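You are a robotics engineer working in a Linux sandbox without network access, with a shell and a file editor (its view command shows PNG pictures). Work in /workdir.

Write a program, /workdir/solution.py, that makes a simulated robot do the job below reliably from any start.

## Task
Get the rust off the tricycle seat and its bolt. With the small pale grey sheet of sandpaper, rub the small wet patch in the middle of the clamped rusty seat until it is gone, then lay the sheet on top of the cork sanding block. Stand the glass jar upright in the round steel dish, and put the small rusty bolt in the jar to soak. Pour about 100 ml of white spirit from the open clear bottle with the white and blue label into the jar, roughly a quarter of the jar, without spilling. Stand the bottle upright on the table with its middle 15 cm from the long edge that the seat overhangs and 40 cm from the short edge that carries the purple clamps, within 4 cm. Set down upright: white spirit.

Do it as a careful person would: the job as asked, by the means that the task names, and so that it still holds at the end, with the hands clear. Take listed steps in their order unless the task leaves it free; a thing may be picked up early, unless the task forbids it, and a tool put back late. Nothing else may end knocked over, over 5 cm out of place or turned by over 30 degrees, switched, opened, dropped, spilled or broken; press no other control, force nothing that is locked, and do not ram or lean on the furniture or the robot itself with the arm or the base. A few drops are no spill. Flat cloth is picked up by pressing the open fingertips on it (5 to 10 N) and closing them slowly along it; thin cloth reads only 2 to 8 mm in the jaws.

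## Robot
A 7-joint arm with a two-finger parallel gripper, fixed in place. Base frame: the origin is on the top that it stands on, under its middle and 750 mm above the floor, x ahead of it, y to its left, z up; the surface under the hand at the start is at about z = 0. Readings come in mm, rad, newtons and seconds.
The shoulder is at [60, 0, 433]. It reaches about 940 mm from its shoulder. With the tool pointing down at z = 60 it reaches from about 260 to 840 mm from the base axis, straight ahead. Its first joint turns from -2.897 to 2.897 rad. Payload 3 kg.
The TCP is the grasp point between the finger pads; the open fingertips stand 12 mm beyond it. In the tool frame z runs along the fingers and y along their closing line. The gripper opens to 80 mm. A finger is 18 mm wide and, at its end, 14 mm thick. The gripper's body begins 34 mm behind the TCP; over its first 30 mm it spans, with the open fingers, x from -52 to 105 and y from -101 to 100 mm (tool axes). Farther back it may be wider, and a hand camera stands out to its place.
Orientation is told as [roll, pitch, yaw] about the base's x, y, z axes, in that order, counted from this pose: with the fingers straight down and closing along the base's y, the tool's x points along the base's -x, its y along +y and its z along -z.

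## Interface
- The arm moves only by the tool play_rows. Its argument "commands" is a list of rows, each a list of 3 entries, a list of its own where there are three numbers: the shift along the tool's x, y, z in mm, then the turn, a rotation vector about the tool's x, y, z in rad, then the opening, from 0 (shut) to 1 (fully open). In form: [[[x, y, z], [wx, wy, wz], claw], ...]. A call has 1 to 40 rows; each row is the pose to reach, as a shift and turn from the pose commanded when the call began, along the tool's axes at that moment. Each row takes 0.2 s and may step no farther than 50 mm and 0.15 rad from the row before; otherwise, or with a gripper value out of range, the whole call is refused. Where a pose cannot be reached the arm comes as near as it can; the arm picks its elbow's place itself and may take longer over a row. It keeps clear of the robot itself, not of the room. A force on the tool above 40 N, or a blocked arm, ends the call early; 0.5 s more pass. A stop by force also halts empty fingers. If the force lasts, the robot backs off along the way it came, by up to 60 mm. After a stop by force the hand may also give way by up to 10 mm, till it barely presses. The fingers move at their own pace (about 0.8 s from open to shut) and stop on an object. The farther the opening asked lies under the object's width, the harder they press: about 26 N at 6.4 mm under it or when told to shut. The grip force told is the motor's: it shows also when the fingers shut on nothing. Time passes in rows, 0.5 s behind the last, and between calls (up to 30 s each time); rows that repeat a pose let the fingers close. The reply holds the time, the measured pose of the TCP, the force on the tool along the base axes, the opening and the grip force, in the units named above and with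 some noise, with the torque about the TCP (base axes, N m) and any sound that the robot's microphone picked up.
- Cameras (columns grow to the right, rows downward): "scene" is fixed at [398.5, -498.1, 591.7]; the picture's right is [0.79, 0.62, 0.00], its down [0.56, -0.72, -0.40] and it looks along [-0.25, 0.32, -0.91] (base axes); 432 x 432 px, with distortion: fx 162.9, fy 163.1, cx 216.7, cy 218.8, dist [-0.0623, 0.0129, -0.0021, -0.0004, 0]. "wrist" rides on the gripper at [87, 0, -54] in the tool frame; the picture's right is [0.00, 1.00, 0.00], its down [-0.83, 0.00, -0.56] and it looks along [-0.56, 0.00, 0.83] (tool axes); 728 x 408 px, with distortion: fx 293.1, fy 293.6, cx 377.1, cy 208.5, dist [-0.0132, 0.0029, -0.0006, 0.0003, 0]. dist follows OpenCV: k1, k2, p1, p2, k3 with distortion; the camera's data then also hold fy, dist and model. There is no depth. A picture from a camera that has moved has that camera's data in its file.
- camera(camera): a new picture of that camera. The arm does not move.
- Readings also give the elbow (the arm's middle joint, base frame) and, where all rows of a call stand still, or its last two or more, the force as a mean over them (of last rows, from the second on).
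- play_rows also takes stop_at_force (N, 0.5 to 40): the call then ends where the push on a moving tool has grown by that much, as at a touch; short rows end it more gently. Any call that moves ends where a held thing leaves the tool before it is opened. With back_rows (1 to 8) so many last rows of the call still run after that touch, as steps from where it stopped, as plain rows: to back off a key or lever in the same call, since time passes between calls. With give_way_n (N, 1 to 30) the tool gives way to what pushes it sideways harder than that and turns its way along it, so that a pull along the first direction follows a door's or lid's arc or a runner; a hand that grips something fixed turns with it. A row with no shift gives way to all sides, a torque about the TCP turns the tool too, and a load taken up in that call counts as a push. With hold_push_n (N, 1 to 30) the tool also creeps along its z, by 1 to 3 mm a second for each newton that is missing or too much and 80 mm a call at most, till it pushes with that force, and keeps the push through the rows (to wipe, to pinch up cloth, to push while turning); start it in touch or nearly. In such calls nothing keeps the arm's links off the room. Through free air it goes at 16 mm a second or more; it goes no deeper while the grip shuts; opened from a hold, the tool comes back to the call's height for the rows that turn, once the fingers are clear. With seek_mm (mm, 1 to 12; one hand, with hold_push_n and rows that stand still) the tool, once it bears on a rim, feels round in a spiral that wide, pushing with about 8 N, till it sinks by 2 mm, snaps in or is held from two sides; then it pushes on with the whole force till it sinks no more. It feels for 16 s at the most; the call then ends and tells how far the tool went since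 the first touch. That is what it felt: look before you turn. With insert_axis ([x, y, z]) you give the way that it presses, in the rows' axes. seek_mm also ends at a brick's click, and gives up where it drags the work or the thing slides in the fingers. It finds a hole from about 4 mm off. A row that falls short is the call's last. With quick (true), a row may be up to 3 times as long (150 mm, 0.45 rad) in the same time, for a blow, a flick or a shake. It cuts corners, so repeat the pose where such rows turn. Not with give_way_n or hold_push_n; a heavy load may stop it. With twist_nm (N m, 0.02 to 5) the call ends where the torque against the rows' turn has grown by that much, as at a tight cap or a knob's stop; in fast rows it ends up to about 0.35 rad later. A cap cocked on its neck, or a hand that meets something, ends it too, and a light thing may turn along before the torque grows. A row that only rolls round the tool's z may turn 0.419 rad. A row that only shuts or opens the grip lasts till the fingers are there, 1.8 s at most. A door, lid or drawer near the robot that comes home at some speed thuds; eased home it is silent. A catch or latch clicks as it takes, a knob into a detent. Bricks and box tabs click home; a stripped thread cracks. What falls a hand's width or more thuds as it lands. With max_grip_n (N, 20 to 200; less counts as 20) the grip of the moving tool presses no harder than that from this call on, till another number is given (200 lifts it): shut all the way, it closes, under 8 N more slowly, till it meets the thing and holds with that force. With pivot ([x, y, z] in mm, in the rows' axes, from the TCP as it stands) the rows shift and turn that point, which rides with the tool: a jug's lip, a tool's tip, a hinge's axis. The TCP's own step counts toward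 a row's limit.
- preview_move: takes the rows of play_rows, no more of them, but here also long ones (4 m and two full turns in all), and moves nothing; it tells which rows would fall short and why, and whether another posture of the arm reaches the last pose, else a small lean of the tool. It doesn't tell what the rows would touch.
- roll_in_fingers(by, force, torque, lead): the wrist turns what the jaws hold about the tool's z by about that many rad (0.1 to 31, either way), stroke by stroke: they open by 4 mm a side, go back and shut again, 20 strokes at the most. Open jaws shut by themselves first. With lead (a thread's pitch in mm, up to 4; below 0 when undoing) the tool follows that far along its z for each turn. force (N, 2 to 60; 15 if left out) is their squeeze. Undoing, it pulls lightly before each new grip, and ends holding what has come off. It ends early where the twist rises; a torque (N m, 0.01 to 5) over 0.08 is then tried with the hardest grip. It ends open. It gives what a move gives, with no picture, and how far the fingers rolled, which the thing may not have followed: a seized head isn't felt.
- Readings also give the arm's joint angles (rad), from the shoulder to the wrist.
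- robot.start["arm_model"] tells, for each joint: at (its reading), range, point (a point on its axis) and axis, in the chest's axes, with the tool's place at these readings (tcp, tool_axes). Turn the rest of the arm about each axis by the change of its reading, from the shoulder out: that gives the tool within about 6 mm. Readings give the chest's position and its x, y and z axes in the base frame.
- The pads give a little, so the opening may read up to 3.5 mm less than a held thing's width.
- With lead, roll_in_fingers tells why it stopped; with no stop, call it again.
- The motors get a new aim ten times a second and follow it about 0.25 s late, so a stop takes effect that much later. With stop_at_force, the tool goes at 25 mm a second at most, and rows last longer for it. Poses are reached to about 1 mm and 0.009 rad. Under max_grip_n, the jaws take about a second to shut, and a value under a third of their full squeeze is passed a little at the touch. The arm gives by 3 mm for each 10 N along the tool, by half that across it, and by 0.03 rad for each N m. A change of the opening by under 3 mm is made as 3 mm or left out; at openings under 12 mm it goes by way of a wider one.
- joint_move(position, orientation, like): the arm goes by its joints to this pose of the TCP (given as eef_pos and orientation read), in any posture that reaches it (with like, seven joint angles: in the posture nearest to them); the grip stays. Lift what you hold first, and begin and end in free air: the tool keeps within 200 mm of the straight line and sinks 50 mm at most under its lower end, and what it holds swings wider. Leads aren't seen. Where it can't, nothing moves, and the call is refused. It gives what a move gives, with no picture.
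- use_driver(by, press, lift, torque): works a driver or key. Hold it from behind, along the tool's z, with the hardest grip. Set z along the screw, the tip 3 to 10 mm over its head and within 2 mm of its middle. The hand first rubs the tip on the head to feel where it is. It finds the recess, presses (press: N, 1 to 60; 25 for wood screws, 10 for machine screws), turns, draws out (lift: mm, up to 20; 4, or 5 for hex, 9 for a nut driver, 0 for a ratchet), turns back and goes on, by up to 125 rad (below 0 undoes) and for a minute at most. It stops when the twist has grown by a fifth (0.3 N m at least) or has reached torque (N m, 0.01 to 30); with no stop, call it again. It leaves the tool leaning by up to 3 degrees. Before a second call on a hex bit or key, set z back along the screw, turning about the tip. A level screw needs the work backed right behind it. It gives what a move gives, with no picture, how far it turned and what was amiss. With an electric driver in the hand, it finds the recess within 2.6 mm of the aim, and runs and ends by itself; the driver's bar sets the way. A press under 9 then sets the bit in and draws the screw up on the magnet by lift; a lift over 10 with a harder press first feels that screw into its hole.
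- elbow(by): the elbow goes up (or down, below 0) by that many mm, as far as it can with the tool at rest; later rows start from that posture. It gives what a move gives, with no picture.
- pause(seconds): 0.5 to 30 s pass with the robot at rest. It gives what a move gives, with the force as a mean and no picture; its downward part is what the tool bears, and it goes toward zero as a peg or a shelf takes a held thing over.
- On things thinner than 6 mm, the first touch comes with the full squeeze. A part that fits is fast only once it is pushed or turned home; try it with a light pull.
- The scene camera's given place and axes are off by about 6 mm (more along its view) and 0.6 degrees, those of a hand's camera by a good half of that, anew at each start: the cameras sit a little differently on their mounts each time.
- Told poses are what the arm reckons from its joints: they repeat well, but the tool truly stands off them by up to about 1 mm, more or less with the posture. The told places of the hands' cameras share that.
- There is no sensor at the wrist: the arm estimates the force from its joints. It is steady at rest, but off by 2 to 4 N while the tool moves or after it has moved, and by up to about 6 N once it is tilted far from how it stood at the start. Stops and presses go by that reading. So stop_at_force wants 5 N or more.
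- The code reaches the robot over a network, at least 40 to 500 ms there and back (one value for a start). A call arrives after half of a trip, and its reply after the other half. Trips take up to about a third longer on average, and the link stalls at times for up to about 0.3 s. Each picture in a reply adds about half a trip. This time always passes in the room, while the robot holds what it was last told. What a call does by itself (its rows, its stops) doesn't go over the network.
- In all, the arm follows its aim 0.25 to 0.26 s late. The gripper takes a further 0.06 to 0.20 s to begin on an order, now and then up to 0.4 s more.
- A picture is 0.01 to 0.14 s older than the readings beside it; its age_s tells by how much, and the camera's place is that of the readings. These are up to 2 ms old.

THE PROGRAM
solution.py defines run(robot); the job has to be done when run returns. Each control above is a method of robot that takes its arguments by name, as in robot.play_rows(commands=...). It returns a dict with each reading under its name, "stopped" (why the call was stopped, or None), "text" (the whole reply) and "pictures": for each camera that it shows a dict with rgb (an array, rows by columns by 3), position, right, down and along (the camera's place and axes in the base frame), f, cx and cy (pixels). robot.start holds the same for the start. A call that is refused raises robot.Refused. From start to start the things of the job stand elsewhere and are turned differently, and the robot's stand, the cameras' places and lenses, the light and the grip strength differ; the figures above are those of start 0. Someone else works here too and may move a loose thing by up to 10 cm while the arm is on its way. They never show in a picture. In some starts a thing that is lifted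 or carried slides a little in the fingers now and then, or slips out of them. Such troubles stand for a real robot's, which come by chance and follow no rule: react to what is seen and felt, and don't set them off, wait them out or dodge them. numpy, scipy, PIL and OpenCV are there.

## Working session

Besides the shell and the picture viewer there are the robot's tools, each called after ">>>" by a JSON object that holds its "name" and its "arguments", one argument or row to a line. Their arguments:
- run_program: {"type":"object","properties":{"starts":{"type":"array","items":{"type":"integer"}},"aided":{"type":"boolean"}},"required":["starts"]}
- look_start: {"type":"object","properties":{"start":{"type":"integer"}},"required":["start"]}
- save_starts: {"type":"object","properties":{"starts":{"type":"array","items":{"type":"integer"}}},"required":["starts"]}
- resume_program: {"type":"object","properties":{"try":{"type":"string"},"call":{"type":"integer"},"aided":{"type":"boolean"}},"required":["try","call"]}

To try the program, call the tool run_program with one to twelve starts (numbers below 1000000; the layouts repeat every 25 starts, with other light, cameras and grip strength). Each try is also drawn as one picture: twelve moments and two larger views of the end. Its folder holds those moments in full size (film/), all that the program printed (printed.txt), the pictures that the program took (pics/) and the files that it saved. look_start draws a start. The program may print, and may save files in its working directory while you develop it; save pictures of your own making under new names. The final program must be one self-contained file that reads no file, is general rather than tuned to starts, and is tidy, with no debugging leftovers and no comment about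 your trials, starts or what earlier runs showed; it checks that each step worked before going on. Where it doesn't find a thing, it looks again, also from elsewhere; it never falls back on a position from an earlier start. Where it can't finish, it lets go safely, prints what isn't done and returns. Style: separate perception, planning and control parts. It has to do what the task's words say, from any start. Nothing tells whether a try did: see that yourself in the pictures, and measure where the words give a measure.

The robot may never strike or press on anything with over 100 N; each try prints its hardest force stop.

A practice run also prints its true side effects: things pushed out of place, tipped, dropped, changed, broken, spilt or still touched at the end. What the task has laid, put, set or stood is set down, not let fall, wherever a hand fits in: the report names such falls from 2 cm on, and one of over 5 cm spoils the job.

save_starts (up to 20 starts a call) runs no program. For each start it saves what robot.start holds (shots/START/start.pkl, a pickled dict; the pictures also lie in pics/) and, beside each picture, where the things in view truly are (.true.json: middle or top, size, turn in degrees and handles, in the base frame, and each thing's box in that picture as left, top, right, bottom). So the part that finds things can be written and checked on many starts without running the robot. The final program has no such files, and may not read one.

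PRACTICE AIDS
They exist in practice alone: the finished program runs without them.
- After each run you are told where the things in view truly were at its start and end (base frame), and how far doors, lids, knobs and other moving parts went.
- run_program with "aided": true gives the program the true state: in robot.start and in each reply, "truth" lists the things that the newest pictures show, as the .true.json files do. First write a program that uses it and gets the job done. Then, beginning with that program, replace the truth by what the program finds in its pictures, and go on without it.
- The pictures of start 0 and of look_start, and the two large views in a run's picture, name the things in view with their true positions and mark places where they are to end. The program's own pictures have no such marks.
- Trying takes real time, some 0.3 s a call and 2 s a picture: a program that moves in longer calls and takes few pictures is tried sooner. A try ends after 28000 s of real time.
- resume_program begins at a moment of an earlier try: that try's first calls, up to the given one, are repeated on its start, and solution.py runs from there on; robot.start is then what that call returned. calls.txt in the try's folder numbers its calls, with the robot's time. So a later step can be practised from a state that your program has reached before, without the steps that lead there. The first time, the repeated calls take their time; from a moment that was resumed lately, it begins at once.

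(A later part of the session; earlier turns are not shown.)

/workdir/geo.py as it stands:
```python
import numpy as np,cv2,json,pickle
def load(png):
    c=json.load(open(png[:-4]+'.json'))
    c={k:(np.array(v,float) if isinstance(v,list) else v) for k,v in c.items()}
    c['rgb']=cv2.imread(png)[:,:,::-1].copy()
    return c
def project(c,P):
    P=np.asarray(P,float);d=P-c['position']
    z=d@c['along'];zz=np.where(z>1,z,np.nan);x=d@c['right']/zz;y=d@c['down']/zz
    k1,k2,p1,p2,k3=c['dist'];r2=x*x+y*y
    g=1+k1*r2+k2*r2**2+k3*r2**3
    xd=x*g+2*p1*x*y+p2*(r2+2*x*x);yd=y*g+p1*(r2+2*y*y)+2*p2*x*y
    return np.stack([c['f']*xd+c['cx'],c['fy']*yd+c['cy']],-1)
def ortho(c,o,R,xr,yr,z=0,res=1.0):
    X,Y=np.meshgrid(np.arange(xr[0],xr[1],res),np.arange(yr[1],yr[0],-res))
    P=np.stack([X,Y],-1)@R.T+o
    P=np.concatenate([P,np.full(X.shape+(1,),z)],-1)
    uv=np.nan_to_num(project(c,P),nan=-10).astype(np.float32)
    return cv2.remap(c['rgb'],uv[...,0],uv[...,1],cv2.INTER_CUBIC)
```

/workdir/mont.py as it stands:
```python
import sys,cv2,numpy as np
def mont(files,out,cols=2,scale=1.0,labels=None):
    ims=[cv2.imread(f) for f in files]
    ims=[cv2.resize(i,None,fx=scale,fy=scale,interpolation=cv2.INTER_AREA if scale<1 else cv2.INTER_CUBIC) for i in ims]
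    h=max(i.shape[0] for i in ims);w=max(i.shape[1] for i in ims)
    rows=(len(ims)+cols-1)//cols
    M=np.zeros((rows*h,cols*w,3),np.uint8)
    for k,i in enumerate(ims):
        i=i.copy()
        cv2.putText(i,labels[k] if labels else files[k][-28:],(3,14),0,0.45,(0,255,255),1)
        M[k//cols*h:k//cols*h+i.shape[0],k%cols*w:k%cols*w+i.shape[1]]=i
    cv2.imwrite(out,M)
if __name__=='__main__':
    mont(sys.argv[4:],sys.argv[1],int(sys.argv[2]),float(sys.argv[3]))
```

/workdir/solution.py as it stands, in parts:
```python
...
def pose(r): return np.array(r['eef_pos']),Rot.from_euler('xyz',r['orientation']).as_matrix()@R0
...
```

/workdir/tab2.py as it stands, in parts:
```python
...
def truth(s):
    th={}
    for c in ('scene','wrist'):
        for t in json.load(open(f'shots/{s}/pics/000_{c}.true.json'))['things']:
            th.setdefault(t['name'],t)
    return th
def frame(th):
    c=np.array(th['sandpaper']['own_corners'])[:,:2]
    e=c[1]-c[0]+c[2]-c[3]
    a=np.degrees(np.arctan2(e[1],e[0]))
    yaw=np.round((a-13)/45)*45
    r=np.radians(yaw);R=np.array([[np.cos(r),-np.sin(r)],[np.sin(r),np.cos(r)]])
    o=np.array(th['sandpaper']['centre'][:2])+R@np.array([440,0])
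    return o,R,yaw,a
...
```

View /workdir/v/a.png

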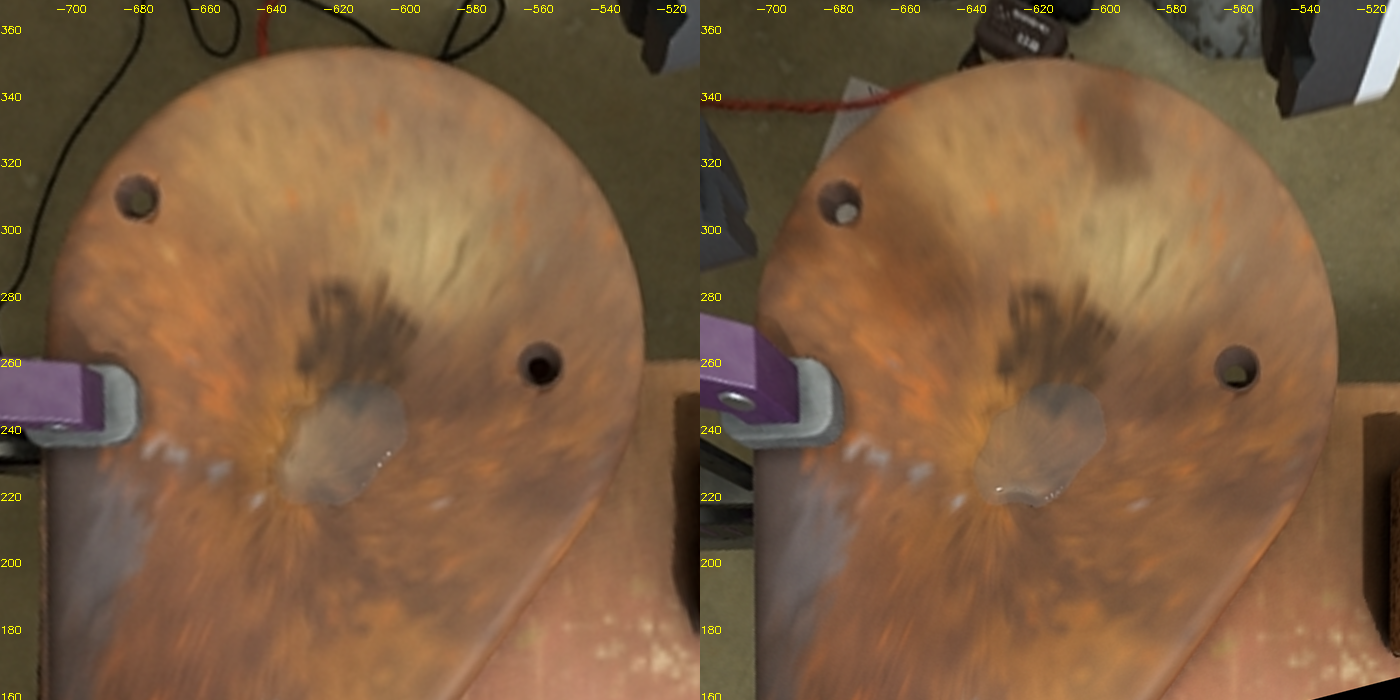

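View /workdir/runs/004_start3/film.png

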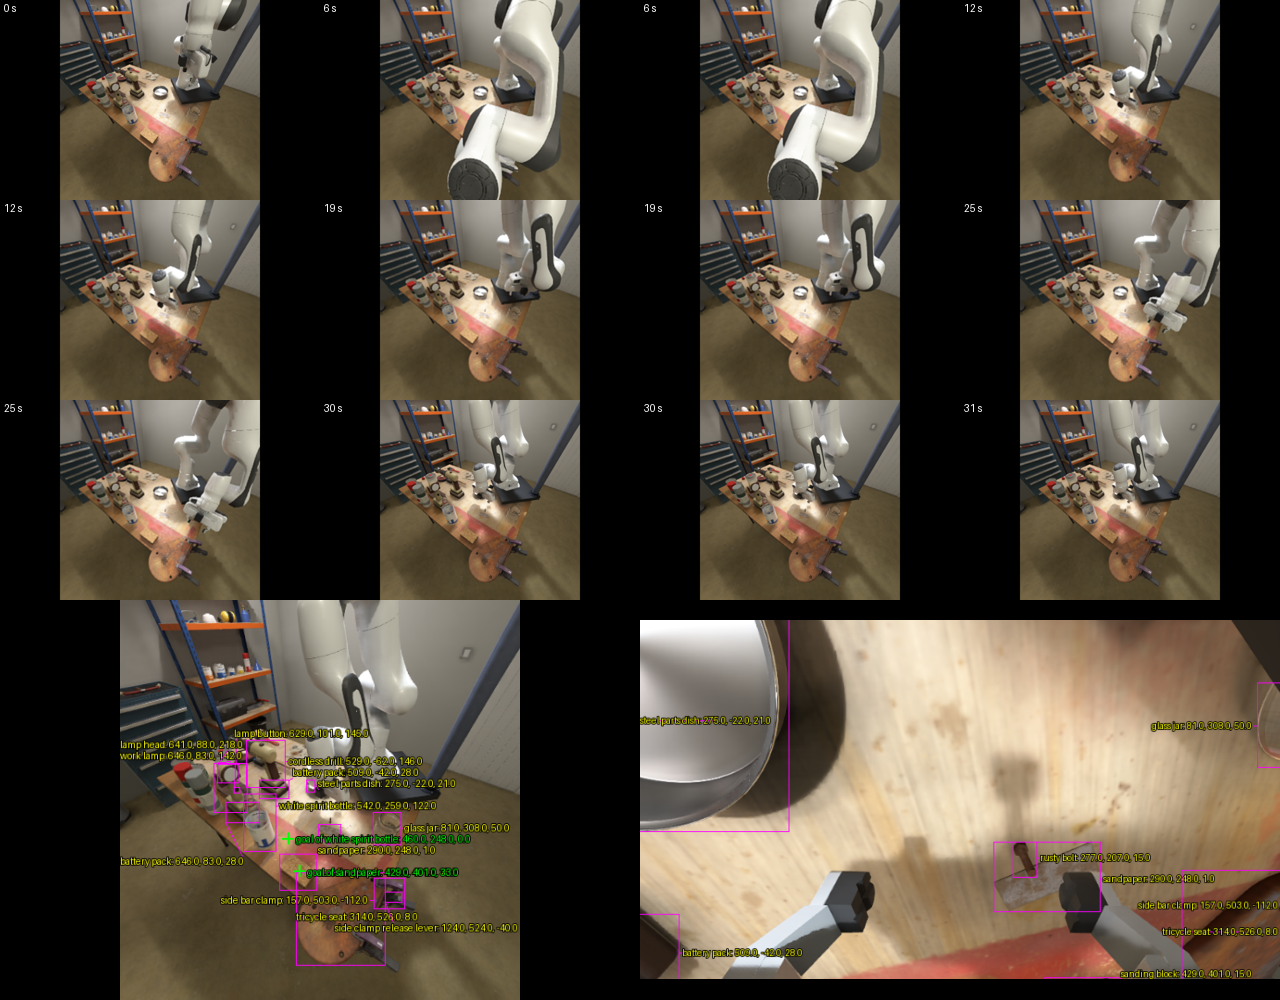

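```bash
cd /workdir
mkdir -p src; cat > src/a_head.py <<'E'
import itertools
from dataclasses import dataclass

import cv2
import numpy as np
from scipy import ndimage
from scipy.optimize import least_squares, minimize
from scipy.spatial.transform import Rotation

UP = np.array([0.0, 0.0, 1.0])
TOOL_DOWN = np.diag([-1.0, 1.0, -1.0])


def unit(v):
    v = np.asarray(v, float)
    return v / np.linalg.norm(v, axis=-1, keepdims=True)


def turn(axis, angle):
    return Rotation.from_rotvec(np.asarray(axis, float) * angle).as_matrix()


def rotvec(matrix):
    return Rotation.from_matrix(matrix).as_rotvec()


def heading(angle):
    return np.array([np.cos(angle), np.sin(angle), 0.0])


def bearing(v):
    return float(np.arctan2(v[1], v[0]))


def wrap(angle):
    return (angle + np.pi) % (2 * np.pi) - np.pi


def at_height(point, z):
    return np.array([point[0], point[1], z], float)


def pointing_down(yaw, lean=0.0):
    """Tool axes with the camera facing along yaw and the fingers leaning that way by lean."""
    return turn(UP, yaw) @ turn([0, 1, 0], -lean) @ TOOL_DOWN
E
cat > src/k_kin.py <<'E'
class Kinematics:
    """Forward and inverse kinematics of the arm, for many postures at once."""

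    def __init__(self, start):
        model = start["arm_model"]
        chest = np.array(start["chest axes"], float)
        origin = np.array(start["chest position"], float)
        self.home = np.array(model["at"], float)
        self.low, self.high = np.array(model["range"], float).T
        self.points = origin + np.array(model["point"]) @ chest
        self.axes = unit(np.array(model["axis"]) @ chest)
        self.tcp = origin + np.array(model["tcp"]) @ chest
        self.tool = Rotation.from_matrix((np.array(model["tool_axes"]) @ chest).T).as_matrix()
        self.shoulder = self.points[0]
        self.cross = np.array([np.cross(np.eye(3), a) for a in self.axes])

    def forward(self, q):
        """Returns TCP, tool axes, and each joint's point and axis."""
        q = np.atleast_2d(q) - self.home
        count = len(q)
        rot, shift = np.tile(np.eye(3), (count, 1, 1)), np.zeros((count, 3))
        points, axes = np.empty((count, 7, 3)), np.empty((count, 7, 3))
        for j, cross in enumerate(self.cross):
            points[:, j] = rot @ self.points[j] + shift
            axes[:, j] = rot @ self.axes[j]
            angle = q[:, j, None, None]
            rot = rot @ (np.eye(3) + np.sin(angle) * cross + (1 - np.cos(angle)) * (cross @ cross))
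            shift = points[:, j] - rot @ self.points[j]
        return rot @ self.tcp + shift, rot @ self.tool, points, axes

    def solve(self, q, place, axes, rounds=25, margin=0.0):
        """Damped least squares from postures q to the poses; returns postures and misses in mm."""
        q = np.array(np.atleast_2d(q), float)
        lever = 300.0
        for step in range(rounds + 1):
            tcp, tool, points, joint_axes = self.forward(q)
            error = np.hstack([(place - tcp) / lever, rotvec(axes @ tool.transpose(0, 2, 1))])
            miss = lever * np.linalg.norm(error, axis=1)
            if step == rounds or miss.max() < 0.05:
                return q, miss
            jac = np.concatenate([np.cross(joint_axes, tcp[:, None] - points) / lever, joint_axes], 2)
            for _ in range(2):
                gram = jac.transpose(0, 2, 1) @ jac + 1e-3 * np.eye(6)
                change = (jac @ np.linalg.solve(gram, error[..., None]))[..., 0]
                blocked = (((q <= self.low + margin) & (change < 0))
                           | ((q >= self.high - margin) & (change > 0)))
                if not blocked.any():
                    break
                jac = jac * ~blocked[..., None]
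            change /= np.maximum(1, np.abs(change).max(1, keepdims=True) / 0.5)
            q = np.clip(q + change, self.low + margin, self.high - margin)

    def slack(self, q):
        """How far the nearest joint is from its end."""
        return np.minimum(q - self.low, self.high - q).min(-1)
E
cat src/a_head.py src/k_kin.py > /tmp/t.py; cat >> /tmp/t.py <<'E'
import pickle,re
d=pickle.load(open('shots/3/start.pkl','rb'))
K=Kinematics(d)
t=open('runs/004_start3/printed.txt').read()
P=[np.array(eval(x)) for x in re.findall(r'^eef_pos: (.*)',t,re.M)]
O=[Rotation.from_euler('xyz',eval(x)).as_matrix()@TOOL_DOWN for x in re.findall(r'^orientation: (.*)',t,re.M)]
Q=[np.array(eval(x)) for x in re.findall(r'^joint angles: (.*)',t,re.M)]
p,R,q=np.array(d['eef_pos']),TOOL_DOWN,np.array(d['joint angles'])
np.set_printoptions(precision=3,suppress=True)
for p1,R1,q1 in zip(P,O,Q):
    w=rotvec(R.T@R1)
    for k in np.linspace(0,1,20): q,m=K.solve(q,p+(p1-p)*k,R@turn(w,k))
    print(q[0],q1,m,K.forward(q1)[0]-p1)
    p,R,q=p1,R1,q1
E
python3 /tmp/t.py
```

```text
[ 1.187 -0.498 -0.314  2.513 -0.08   1.525  0.176] [ 1.187 -0.497 -0.312  2.513 -0.08   1.524  0.175] [0.] [[-0.273  0.408 -0.255]]
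[ 1.243  0.814 -0.211  1.463  0.169  1.307 -0.061] [ 1.223  0.812 -0.185  1.461  0.152  1.307 -0.051] [0.008] [[ 0.11   0.22  -0.078]]
[ 1.253  0.733 -0.166  1.886  0.212  0.609 -0.096] [ 1.267  0.735 -0.18   1.885  0.227  0.613 -0.105] [0.] [[ 0.059 -0.084  0.1  ]]
[ 1.15   0.323 -0.278  2.724  0.307  0.368 -0.213] [ 1.129  0.321 -0.262  2.724  0.29   0.368 -0.201] [0.] [[0.062 0.275 0.191]]
[ 0.655  0.435  0.217  2.897  0.476 -0.198 -0.402] [ 0.648  0.436  0.23   2.894  0.508 -0.199 -0.428] [0.001] [[-0.038 -0.118  0.131]]
[ 2.413 -0.623 -1.248  3.031 -1.035  0.715  0.789] [ 0.449  0.361  1.243  2.618  2.506 -0.567 -2.288] [0.004] [[-0.224  0.65   0.191]]
[ 0.305  0.231  1.251  2.595  2.789 -0.576 -2.566] [ 0.375  0.197  1.161  2.588  2.854 -0.567 -2.642] [0.04] [[0.245 0.6   0.152]]
[ 1.533  0.481  0.134  2.535  1.121 -0.474 -0.073] [ 1.543  0.48   0.126  2.534  1.121 -0.471 -0.072] [0.012] [[-0.581  0.526  0.325]]
[ 0.233  0.411  0.231  2.962 -0.062 -0.081 -0.085] [ 0.234  0.41   0.232  2.962 -0.061 -0.079 -0.086] [0.005] [[-0.396  0.156  0.055]]
```

```bash
cd /workdir
cat > dev.py <<'E'
exec(open('/workdir/src/a_head.py').read()); exec(open('/workdir/src/k_kin.py').read())
np.set_printoptions(precision=3,suppress=True,linewidth=200)
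d=np.radians
class Arm:
    def __init__(s,robot):
        s.robot=robot;s.claw=1.0;s.take(robot.start)
        s.kin=Kinematics(robot.start) if 'arm_model' in robot.start else None
        s.truth={}
        s.note(robot.start)
    def note(s,r):
        for t in r.get('truth',[]): s.truth[t['name']]=t
    def take(s,r):
        s.r=r;s.p=np.array(r['eef_pos']);s.R=Rotation.from_euler('xyz',r['orientation']).as_matrix()@TOOL_DOWN;s.q=np.array(r['joint angles'])
        if hasattr(s,'truth'): s.note(r)
        return r
    def say(s,tag=''):
        r=s.r
        extra={k:v for k,v in r.items() if k not in ('stopped','text','clock','eef_pos','orientation','force','moment','gripper_width','grip_force','joint angles','elbow',"joints allow a turn about the tool's z of",'chest position','chest axes','truth','pictures','arm_model')}
        print(tag,'t',r['clock'],r['eef_pos'],'F',r['force'],'M',r['moment'],'w',r['gripper_width'],r['grip_force'],r['stopped'] or '',extra or '')
    def rows(s,poses,**kw):
        cmd=[[(s.R.T@(p-s.p)).tolist(),rotvec(s.R.T@R).tolist(),float(c)] for p,R,c in poses]
        s.claw=poses[-1][2]
        return s.take(s.robot.play_rows(commands=cmd,**kw))
    def go(s,p,R=None,claw=None,step=40,rstep=0.12,**kw):
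        R=s.R if R is None else R;claw=s.claw if claw is None else claw
        w=rotvec(s.R.T@R);n=min(40,int(max(np.linalg.norm(p-s.p)/step,np.linalg.norm(w)/rstep))+1)
        return s.rows([(s.p+(p-s.p)*k/n,s.R@turn(w,k/n),claw) for k in range(1,n+1)],**kw)
    def grip(s,claws,**kw):
        return s.rows([(s.p,s.R,c) for c in claws],**kw)
    def jm(s,p,R,like=None):
        o=Rotation.from_matrix(R@TOOL_DOWN).as_euler('xyz').tolist()
        kw={} if like is None else {'like':list(map(float,like))}
        return s.take(s.robot.joint_move(position=list(map(float,p)),orientation=o,**kw))
    def pic(s,cam='wrist'):
        r=s.robot.camera(camera=cam);s.note(r);return r['pictures'][cam]
    def pause(s,t): return s.take(s.robot.pause(seconds=t))
def bench(s):
    import sys;sys.path.insert(0,'/workdir');import os;cwd=os.getcwd();os.chdir('/workdir')
    import tab2;th=tab2.truth(s%25);o,R,yaw,a=tab2.frame(th);os.chdir(cwd)
    B=turn(UP,d(yaw));o=at_height(o,0)
    return (lambda *p:o+B@np.array(p,float)),d(yaw),th
def lookpose(target,dist,az,el):
    R=pointing_down(az,np.pi/2-el-d(34.2))
    return target-R@np.array([-0.5627,0,0.8266])*dist-R@np.array([87,0,-54]),R
E
cat > solution.py <<'E'
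import sys;sys.path.insert(0,'/workdir')
from dev import *
def run(robot):
    a=Arm(robot);W,yaw,th=bench(8)
    c=robot.start['pictures']['scene']
    p=c['position']+c['along']*330-np.array([0,0,60])
    az=bearing(c['along'])
    for y in (az+d(180),az+d(90)):
        a.jm(p,pointing_down(y));a.say();a.pic('scene')
    # side-on views of the hand
    R=np.column_stack([c['right'],np.cross(c['down'],c['right']),c['down']]);R=Rotation.from_matrix(R).as_matrix()
    for RR in (R,R@turn(UP,d(90)),R@turn(UP,d(180))):
        try:
            a.jm(c['position']+c['along']*280+c['down']*100,RR);a.say();print(a.R);a.pic('scene')
        except robot.Refused as e: print(e)
    a.jm(np.array([450,300,420.]),pointing_down(0.5));a.say()
    b=np.array(th['white spirit bottle']['centre'])
    for dist,az,el in ((330,-80,35),(260,-80,20)):
        a.jm(*lookpose(b+[0,0,10],dist,d(az),d(el)));a.say();print(a.q);a.pic()
    a.go(a.p+[0,0,150])
    a.jm(np.array([450,300,420.]),pointing_down(0.5));a.say()
    b=np.array(th['glass jar']['centre'])
    for dist,az,el in ((230,150,50),(210,150,30)):
        a.jm(*lookpose(b,dist,d(az),d(el)));a.say();print(a.q);a.pic()
E
```

```text
(no output)
```

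>>> {"name": "run_program", "arguments": {
  "starts": [8],
  "aided": true
}}

```text
start 8: the program ran to its end; ended at 33 s after 21 calls; force stops 0; side effects: none; picture: runs/005_start8/film.png
truly, at the start (base frame, mm): sandpaper middle [380.0, 270.0, 1.0], its own corners [[352.0, 307.0, 0.0], [371.0, 225.0, 0.0], [408.0, 233.0, 0.0], [389.0, 315.0, 0.0]], 100% lying open; sanding block middle [529.0, 287.0, 15.0], turned -30.0 degrees; glass jar middle [163.0, 320.0, 50.0], turned 25.0 degrees; steel parts dish middle [211.0, 146.0, 21.0], turned -99.0 degrees; rusty bolt middle [438.0, 260.0, 15.0], turned 88.0 degrees; white spirit bottle middle [358.0, 168.0, 122.0], turned -115.0 degrees; work table top [380.0, -170.0, 0.0], turned -90.0 degrees; lamp head middle [515.0, -91.0, 218.0], turned to 0.0 degrees (shut -30.0, open 30.0); lamp button middle [516.0, -74.0, 145.0], slid to -0.0 (shut 0.0, open 4.0); cordless drill gear slider middle [330.0, -108.0, 238.0], slid to 0.0 (shut 0.0, open 14.0); work lamp middle [515.0, -98.0, 142.0], turned 88.0 degrees; cordless drill middle [330.0, -118.0, 146.0], turned -90.0 degrees; grey primer can cap middle [588.0, -205.0, 186.0], turned -80.0 degrees; battery pack middle [515.0, -98.0, 28.0], turned 88.0 degrees; cordless drill wire brush middle [330.0, -263.0, 202.0], turned to 0.0 degrees (shut 0.0, open 360.0); battery pack middle [330.0, -90.0, 28.0], turned -90.0 degrees
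truly, at the end (base frame, mm): sandpaper middle [380.0, 270.0, 1.0], its own corners [[352.0, 307.0, 0.0], [371.0, 225.0, 0.0], [408.0, 233.0, 0.0], [389.0, 315.0, 0.0]], 100% lying open; sanding block middle [529.0, 287.0, 15.0], turned -30.0 degrees; glass jar middle [163.0, 320.0, 50.0], turned 25.0 degrees; steel parts dish middle [211.0, 146.0, 21.0], turned -99.0 degrees; white spirit bottle middle [358.0, 168.0, 122.0], turned -115.0 degrees; work table top [380.0, -170.0, 0.0], turned -90.0 degrees; side bar clamp middle [467.0, 545.0, -112.0], turned -77.0 degrees; battery pack middle [330.0, -90.0, 28.0], turned -90.0 degrees; cordless drill middle [330.0, -118.0, 146.0], turned -90.0 degrees; cordless drill gear slider middle [330.0, -108.0, 238.0], slid to 0.0 (shut 0.0, open 14.0); side clamp release lever middle [458.0, 583.0, -40.0], turned to -0.0 degrees (shut 0.0, open 12.0); side clamp jaw middle [459.0, 577.0, -72.0], slid to 45.6 (shut 0.0, open 195.0); tricycle seat middle [594.0, 450.0, 8.0], turned -90.0 degrees
truly, parts that move: lamp head turns from -30 (shut) to 30 (open) degrees: 0 at the start, 0 to 0 on the way, 0 at the end; lamp button slides from 0 (shut) to 4 (open) mm: -0 at the start, -0 to -0 on the way, -0 at the end; cordless drill gear slider slides from 0 (shut) to 14 (open) mm: 0 at the start, 0 to 0 on the way, 0 at the end; cordless drill wire brush turns from 0 (shut) to 360 (open) degrees: 0 at the start, 0 to 0 on the way, 0 at the end; side clamp release lever turns from 0 (shut) to 12 (open) degrees: -0 at the start, -0 to -0 on the way, -0 at the end; side clamp jaw slides from 0 (shut) to 195 (open) mm: 45.6 at the start, 45.6 to 45.6 on the way, 45.6 at the end
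 t 1.9 [362.7, 356.3, 396.0] F [1.4, -1.1, 0.4] M [0.14, 0.16, -0.08] w 80.1 0.0  
 t 4.6 [363.0, 356.0, 396.2] F [0.0, 0.4, 1.2] M [-0.09, 0.12, -0.19] w 80.1 0.1  
 t 7.4 [390.9, 464.5, 456.2] F [1.2, 1.9, 0.7] M [-0.09, -0.03, 0.11] w 80.1 0.1  
[[-0.968  0.111  0.226]
 [ 0.252  0.427  0.868]
 [-0.     0.897 -0.441]]
 t 10.4 [390.4, 464.1, 456.7] F [0.6, 0.7, 2.0] M [-0.22, 0.02, 0.19] w 80.1 0.0  
[[ 0.116  0.968  0.224]
 [ 0.431 -0.252  0.866]
 [ 0.895 -0.004 -0.446]]
 t 13.3 [390.2, 464.3, 456.1] F [1.3, 0.7, 2.1] M [-0.22, 0.09, 0.16] w 80.1 0.0  
[[ 0.968 -0.115  0.222]
 [-0.25  -0.425  0.87 ]
 [-0.006 -0.898 -0.44 ]]
 t 17.9 [450.3, 300.0, 420.3] F [-1.5, -0.2, 0.1] M [-0.03, -0.1, 0.01] w 80.1 0.0  
 t 21.1 [328.6, 335.6, 301.3] F [-0.2, -0.6, 2.1] M [0.13, 0.06, 0.15] w 80.1 0.0  
[-0.595 -0.805  1.543  2.389  0.579  1.141  1.888]
 t 22.4 [333.6, 308.2, 227.9] F [-0.6, -2.3, 0.3] M [0.3, 0.09, -0.12] w 80.1 0.1  
[-0.768 -0.949  1.808  2.351  0.527  1.131  1.953]
 t 27.2 [449.9, 300.5, 419.9] F [0.1, -0.7, 1.7] M [0.19, 0.09, -0.11] w 80.1 0.0  
 t 30.9 [211.0, 292.5, 180.9] F [0.7, 0.5, 1.2] M [0.19, 0.09, -0.07] w 80.1 0.1  
[ 1.155  0.012 -0.007  2.916  0.478  0.229 -1.941]
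 t 32.8 [232.6, 279.7, 144.1] F [-0.5, -0.1, 1.4] M [-0.24, -0.11, 0.11] w 80.1 0.0  
[ 0.867  0.194  0.086  2.761  1.105  0.489 -2.733]
```

```bash
cd /workdir; R=runs/005_start8; ls $R/pics/*.png; python3 - <<'E'
from geo import *
import glob
from scipy.spatial.transform import Rotation
fs=sorted(glob.glob('runs/005_start8/pics/*scene.png'))[3:6]
P=[[390.9, 464.5, 456.2],[390.4, 464.1, 456.7],[390.2, 464.3, 456.1]]
Rs=[[[-0.968,0.111,0.226],[0.252,0.427,0.868],[0,0.897,-0.441]],[[0.116,0.968,0.224],[0.431,-0.252,0.866],[0.895,-0.004,-0.446]],[[0.968,-0.115,0.222],[-0.25,-0.425,0.87],[-0.006,-0.898,-0.44]]]
ims=[]
for k,(f,p,R) in enumerate(zip(fs,P,Rs)):
    c=load(f);R=np.array(R)
    A,Z=np.meshgrid(np.arange(-160,160,.65),np.arange(-340,40,.65))
    Q=np.array(p)+A[...,None]*R[:,1 if k==1 else 0]+Z[...,None]*R[:,2]
    uv=np.nan_to_num(project(c,Q),nan=-10).astype(np.float32)
    im=cv2.remap(c['rgb'],uv[...,0],uv[...,1],cv2.INTER_CUBIC)
    for a in range(-150,160,50):
        cv2.putText(im,str(a),(int((a+160)/.65)-10,12),0,0.4,(255,255,0),1)
        for z in range(-300,40,50):
            cv2.circle(im,(int((a+160)/.65),int((z+340)/.65)),1,(0,255,255),-1)
            cv2.putText(im,str(z),(0,int((z+340)/.65)),0,0.4,(255,255,0),1)
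    ims.append(im)
cv2.imwrite('v/a.png',np.hstack(ims)[:,:,::-1])
E
python3 mont.py v/b.png 2 1 $(ls $R/pics/*wrist.png | tail -4)
```

```text
runs/005_start8/pics/000_scene.png
runs/005_start8/pics/000_wrist.png
runs/005_start8/pics/002_scene.png
runs/005_start8/pics/004_scene.png
runs/005_start8/pics/006_scene.png
runs/005_start8/pics/008_scene.png
runs/005_start8/pics/010_scene.png
runs/005_start8/pics/014_wrist.png
runs/005_start8/pics/016_wrist.png
runs/005_start8/pics/021_wrist.png
runs/005_start8/pics/024_wrist.png
```

View /workdir/v/a.png

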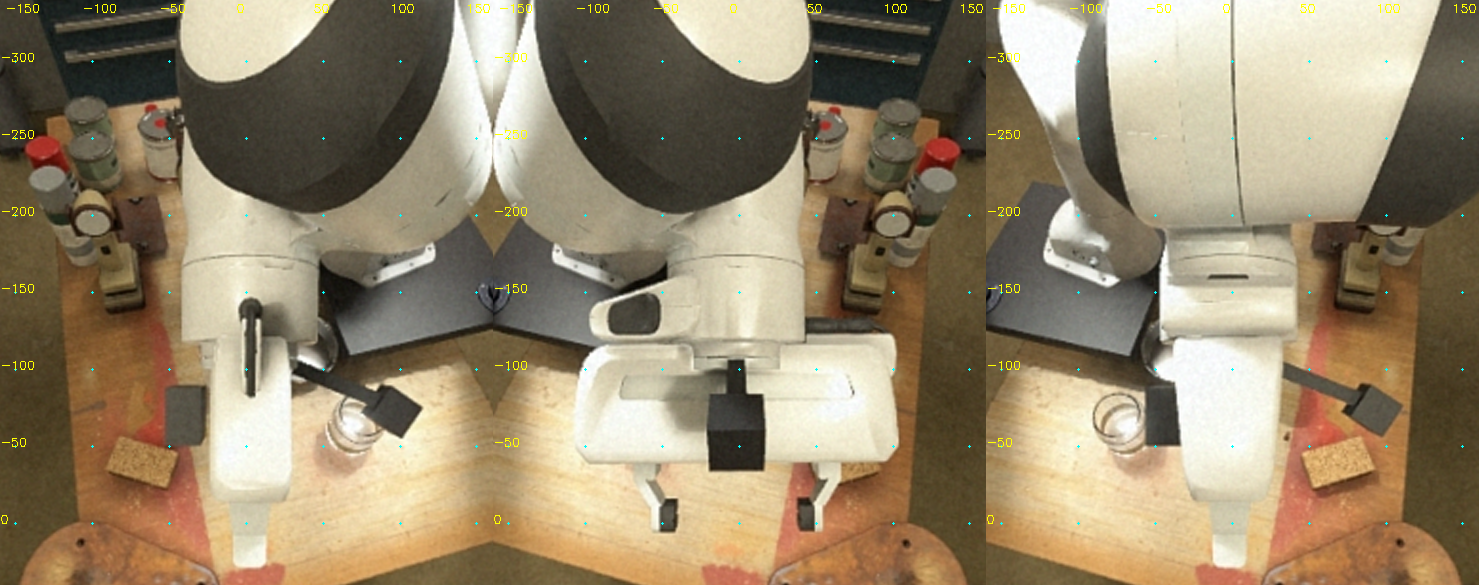

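View /workdir/v/b.png

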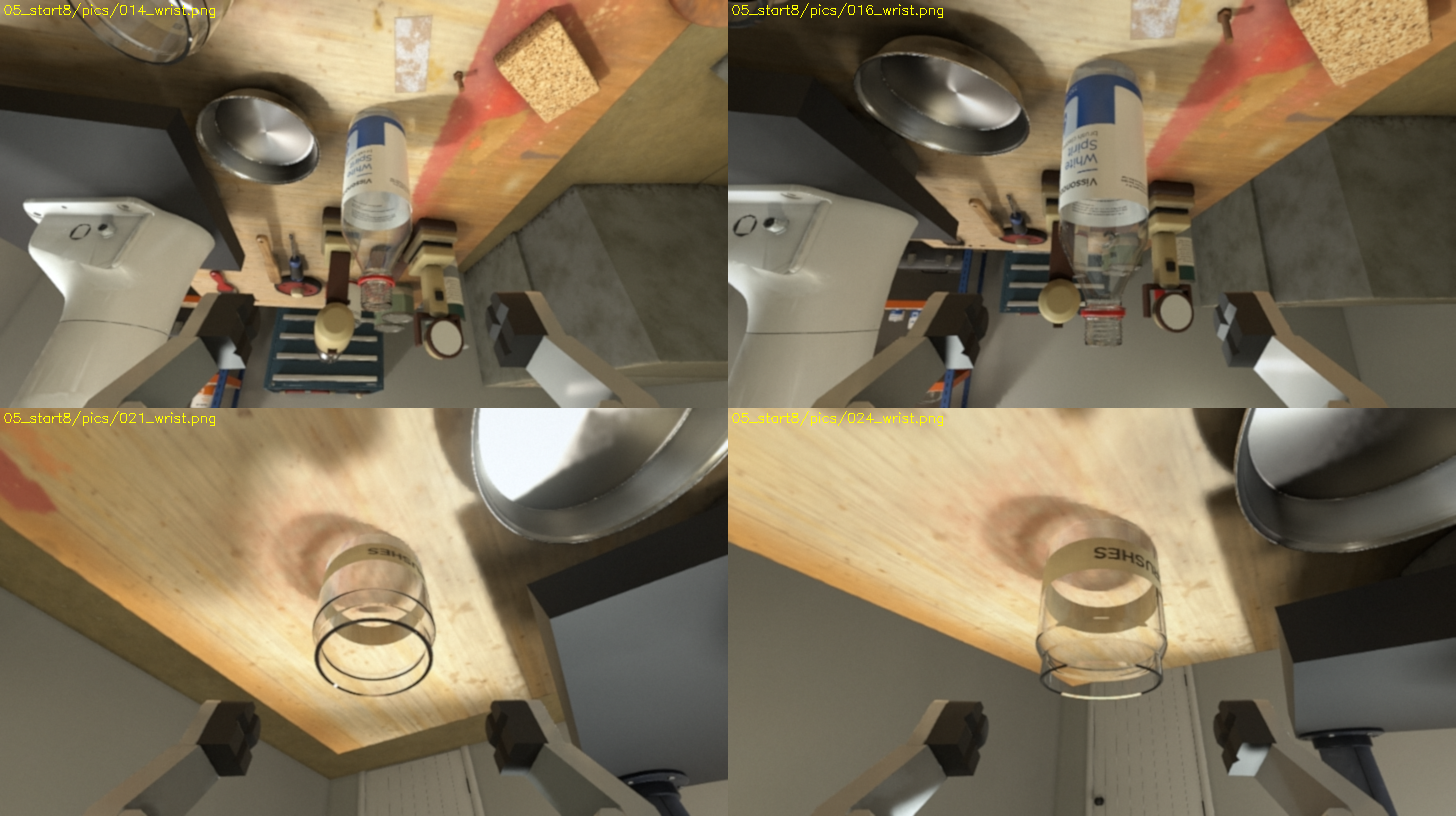

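```bash
cd /workdir; cat >> geo.py <<'E'
def side(c,centre,w,z0,z1,res,grid=10):
    """rectify on the vertical plane through centre that faces the camera"""
    centre=np.array([centre[0],centre[1],0.]);v=centre-c['position'];v[2]=0;v/=np.linalg.norm(v);r=np.array([v[1],-v[0],0])
    A,Z=np.meshgrid(np.arange(-w,w,res),np.arange(z1,z0,-res))
    Q=centre+A[...,None]*r+Z[...,None]*np.array([0,0,1.])
    uv=np.nan_to_num(project(c,Q),nan=-10).astype(np.float32)
    im=cv2.remap(c['rgb'],uv[...,0],uv[...,1],cv2.INTER_CUBIC)
    if grid:
        for a in range(-int(w//grid)*grid,int(w),grid):
            for z in range(int(z0//grid)*grid,int(z1),grid):
                cv2.circle(im,(int((a+w)/res),int((z1-z)/res)),1,(0,255,255) if a else (255,0,0),-1)
        for z in range(int(z0//20)*20,int(z1),20): cv2.putText(im,str(z),(0,int((z1-z)/res)+4),0,0.4,(255,255,0),1)
    return im
E
python3 - <<'E'
from geo import *
R='runs/005_start8/pics/'
a=side(load(R+'016_wrist.png'),(358,168),60,-20,260,0.33)
b=side(load(R+'014_wrist.png'),(358,168),60,-20,260,0.33)
c=side(load(R+'024_wrist.png'),(163,320),60,-30,140,0.2)
c=cv2.resize(c,(c.shape[1],a.shape[0]))
print(load(R+'016_wrist.png')['position'],load(R+'024_wrist.png')['position'])
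cv2.imwrite('v/a.png',np.hstack([a,b,c])[:,:,::-1])
E
```

```text
[315.8 407.3 220.8] [319.7 228.2 155. ]
```

View /workdir/v/a.png

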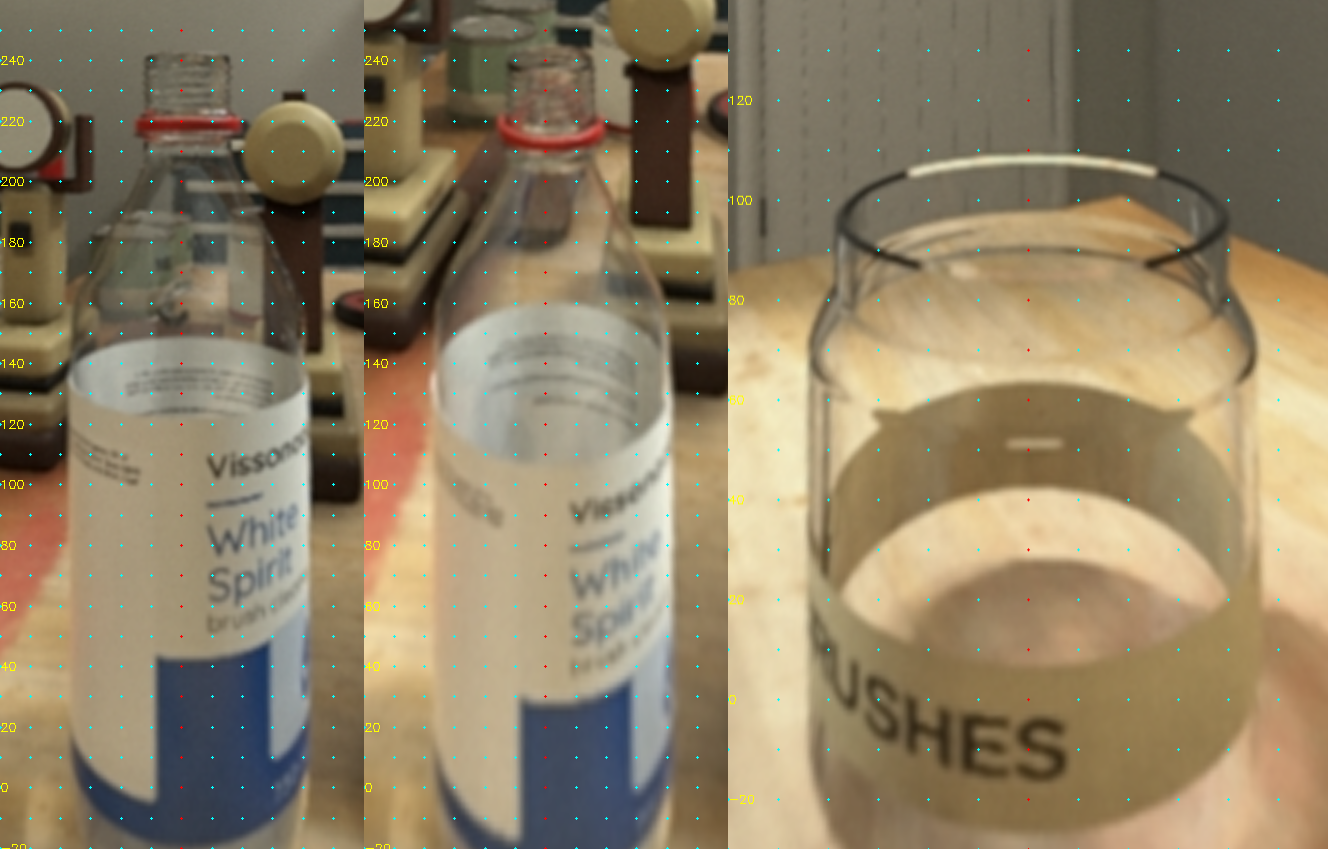

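```bash
cd /workdir
cat > solution.py <<'E'
import sys;sys.path.insert(0,'/workdir')
from dev import *
def run(robot):
    a=Arm(robot);W,yaw,th=bench(18)
    def sheet():
        t=a.truth['sandpaper'];print('   ',{k:v for k,v in t.items() if k not in('name','corners','box')})
    az=yaw+d(13)+d(90)
    R=pointing_down(az)
    a.go(W(-440,0,400),R);a.go(W(-440,0,60),claw=50/80);a.say();a.pic()
    a.go(W(-440,0,20));a.pause(0.5);a.say('above')
    a.go(W(-440,0,5),step=2,stop_at_force=5);a.say('touch')
    a.grip([50/80]*5,hold_push_n=7);a.say('press')
    a.grip(list(np.linspace(50/80,0,20))+[0]*3,hold_push_n=7);a.say('pinch');a.pic();sheet()
    a.go(a.p+[0,0,60],step=15);a.say('lift');a.pic();sheet()
    az=bearing(W(-620,236,0))-d(20)
    R=pointing_down(az)
    a.go(W(-620,236,120),R);a.say();a.pic();sheet()
    a.go(W(-620,236,50));a.say()
    a.go(W(-620,236,20),step=2,stop_at_force=5);a.say('touch');a.pic();sheet()
    p=a.p.copy()
    pts=[p+R[:,0]*s for s in (0,0,8,16,8,0,-8,-16,-8,0)]
    a.rows([(q,R,0) for q in pts],hold_push_n=6);a.say('rub');a.pic();sheet()
    a.go(W(-620,236,120),R);a.say();a.pic();sheet()
E
```

```text
(no output)
```

>>> {"name": "run_program", "arguments": {
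  "starts": [18],
  "aided": true
}}

```text
start 18: the program ran to its end; ended at 34 s after 20 calls; force stops 0; side effects: sandpaper is still touched; picture: runs/006_start18/film.png
truly, at the start (base frame, mm): sandpaper middle [380.0, 270.0, 1.0], its own corners [[352.0, 307.0, 0.0], [371.0, 225.0, 0.0], [408.0, 233.0, 0.0], [389.0, 315.0, 0.0]], 100% lying open; sanding block middle [608.0, 259.0, 15.0], turned -113.0 degrees; glass jar middle [267.0, 430.0, 50.0], turned 8.0 degrees; steel parts dish middle [187.0, 169.0, 21.0], turned 94.0 degrees; rusty bolt middle [323.0, 208.0, 15.0], turned 168.0 degrees; white spirit bottle middle [533.0, 110.0, 122.0], turned -97.0 degrees
truly, at the end (base frame, mm): sandpaper middle [614.0, 450.0, 104.0], its own corners [[592.0, 460.0, 90.0], [600.0, 430.0, 90.0], [637.0, 440.0, 90.0], [628.0, 470.0, 89.0]], 47% lying open; sanding block middle [608.0, 259.0, 15.0], turned -113.0 degrees; glass jar middle [267.0, 430.0, 50.0], turned 8.0 degrees; steel parts dish middle [187.0, 169.0, 21.0], turned 94.0 degrees; white spirit bottle middle [533.0, 110.0, 122.0], turned -97.0 degrees; tricycle seat middle [594.0, 450.0, 8.0], turned -90.0 degrees; corner bar clamp middle [631.0, 551.0, -112.0], turned -88.0 degrees; corner clamp release lever middle [629.0, 589.0, -40.0], turned to -0.0 degrees (shut 0.0, open 12.0); side bar clamp middle [467.0, 545.0, -112.0], turned -77.0 degrees; corner clamp jaw middle [629.0, 584.0, -72.0], slid to 45.6 (shut 0.0, open 195.0); side clamp release lever middle [458.0, 583.0, -40.0], turned to -0.0 degrees (shut 0.0, open 12.0); side clamp jaw middle [460.0, 577.0, -72.0], slid to 45.6 (shut 0.0, open 195.0); corner clamp trigger middle [627.0, 638.0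, -93.0], turned to -0.0 degrees (shut 0.0, open 17.0); side clamp trigger middle [448.0, 630.0, -93.0], turned to -0.0 degrees (shut 0.0, open 17.0)
truly, parts that move: lamp head turns from -30 (shut) to 30 (open) degrees: 0 at the start, 0 to 0 on the way, 0 at the end; lamp button slides from 0 (shut) to 4 (open) mm: -0 at the start, -0 to -0 on the way, -0 at the end; side clamp release lever turns from 0 (shut) to 12 (open) degrees: -0 at the start, -0 to -0 on the way, -0 at the end; side clamp jaw slides from 0 (shut) to 195 (open) mm: 45.6 at the start, 45.6 to 45.6 on the way, 45.6 at the end; side clamp trigger turns from 0 (shut) to 17 (open) degrees: -0 at the start, -0 to -0 on the way, -0 at the end; corner clamp release lever turns from 0 (shut) to 12 (open) degrees: -0 at the start, -0 to -0 on the way, -0 at the end; corner clamp jaw slides from 0 (shut) to 195 (open) mm: 45.6 at the start, 45.6 to 45.6 on the way, 45.6 at the end; corner clamp trigger turns from 0 (shut) to 17 (open) degrees: -0 at the start, -0 to -0 on the way, -0 at the end
381.1, 270.5, 13.5] F [-0.8, 1.4, 3.0] M [-0.17, -0.04, -0.02] w 50.2 0.1 stopped in row 6: the force on the tool changed by as much as was asked; the commanded pose now lies on the row's line, as far along as the tool got {'stopped in row 6': "the force on the tool changed by as much as was asked; the commanded pose now lies on the row's line, as far along as the tool got"}
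press t 9.1 [380.8, 270.5, 13.5] F [0.7, 1.0, 5.0] M [0.02, -0.04, 0.05] w 50.2 0.1  {'mean force': [-0.12, 0.84, 6.53]}
pinch t 20.6 [380.7, 270.4, 13.5] F [-0.6, -0.6, 7.4] M [-0.13, -0.03, -0.05] w 2.3 26.0  {'mean force': [-0.27, -0.53, 6.92]}
    {'centre': [380.0, 270.0, 5.0], 'top_z': 21.0, 'own_corners': [[357.0, 287.0, 0.0], [366.0, 245.0, 0.0], [403.0, 254.0, 0.0], [394.0, 295.0, 0.0]], 'lies_open': 0.6}
lift t 22.4 [380.1, 269.7, 71.3] F [-0.2, -0.2, 3.0] M [0.02, 0.04, -0.11] w 2.3 26.3  
    {'centre': [380.0, 270.0, 58.0], 'top_z': 79.0, 'own_corners': [[358.0, 281.0, 44.0], [365.0, 250.0, 43.0], [402.0, 258.0, 45.0], [395.0, 289.0, 44.0]], 'lies_open': 0.47}
 t 24.8 [616.5, 450.3, 119.2] F [-0.9, -2.7, 1.2] M [0.2, -0.01, -0.11] w 2.3 25.8  
    {'centre': [616.0, 450.0, 105.0], 'top_z': 126.0, 'own_corners': [[593.0, 460.0, 92.0], [602.0, 429.0, 91.0], [638.0, 439.0, 92.0], [629.0, 470.0, 91.0]], 'lies_open': 0.48}
 t 26.0 [616.7, 451.0, 50.1] F [-1.4, -0.9, 1.5] M [-0.01, -0.14, 0.04] w 2.3 25.7  
touch t 29.2 [616.4, 450.2, 29.9] F [-0.7, -0.1, 2.1] M [0.08, -0.1, 0.0] w 2.3 25.8 stopped in row 13: the force on the tool changed by as much as was asked; the commanded pose now lies on the row's line, as far along as the tool got {'stopped in row 13': "the force on the tool changed by as much as was asked; the commanded pose now lies on the row's line, as far along as the tool got"}
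    {'centre': [616.0, 450.0, 21.0], 'top_z': 38.0, 'own_corners': [[592.0, 465.0, 16.0], [604.0, 424.0, 16.0], [640.0, 435.0, 16.0], [628.0, 476.0, 16.0]], 'lies_open': 0.59}
rub t 32.0 [617.4, 450.1, 29.8] F [2.7, -1.4, 5.1] M [0.21, 0.12, -0.13] w 2.3 25.9  
    {'centre': [617.0, 450.0, 21.0], 'top_z': 37.0, 'own_corners': [[593.0, 465.0, 16.0], [605.0, 424.0, 16.0], [642.0, 435.0, 16.0], [630.0, 476.0, 16.0]], 'lies_open': 0.61}
 t 33.6 [614.3, 449.6, 116.8] F [-0.5, -1.2, 1.0] M [0.03, 0.04, -0.01] w 2.3 26.3  
    {'centre': [614.0, 450.0, 104.0], 'top_z': 125.0, 'own_corners': [[592.0, 459.0, 90.0], [600.0, 430.0, 89.0], [637.0, 440.0, 90.0], [628.0, 470.0, 89.0]], 'lies_open': 0.46}
```

```bash
cd /workdir; cat > crop.py <<'E'
import sys,cv2,numpy as np
# crop.py out cols scale x0 y0 x1 y1 files
out,cols,sc=sys.argv[1],int(sys.argv[2]),float(sys.argv[3]);x0,y0,x1,y1=map(int,sys.argv[4:8])
ims=[]
for f in sys.argv[8:]:
    i=cv2.resize(cv2.imread(f)[y0:y1,x0:x1],None,fx=sc,fy=sc,interpolation=cv2.INTER_CUBIC)
    cv2.putText(i,f.split('/')[1]+' '+f.split('/')[-1][:5],(3,14),0,0.45,(0,255,255),1);ims.append(i)
while len(ims)%cols: ims.append(ims[0]*0)
cv2.imwrite(out,np.vstack([np.hstack(ims[k:k+cols]) for k in range(0,len(ims),cols)]))
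E
python3 crop.py v/a.png 4 1.2 227 60 527 408 $(ls runs/006_start18/pics/*wrist.png | tail -7)
```

```text
(no output)
```

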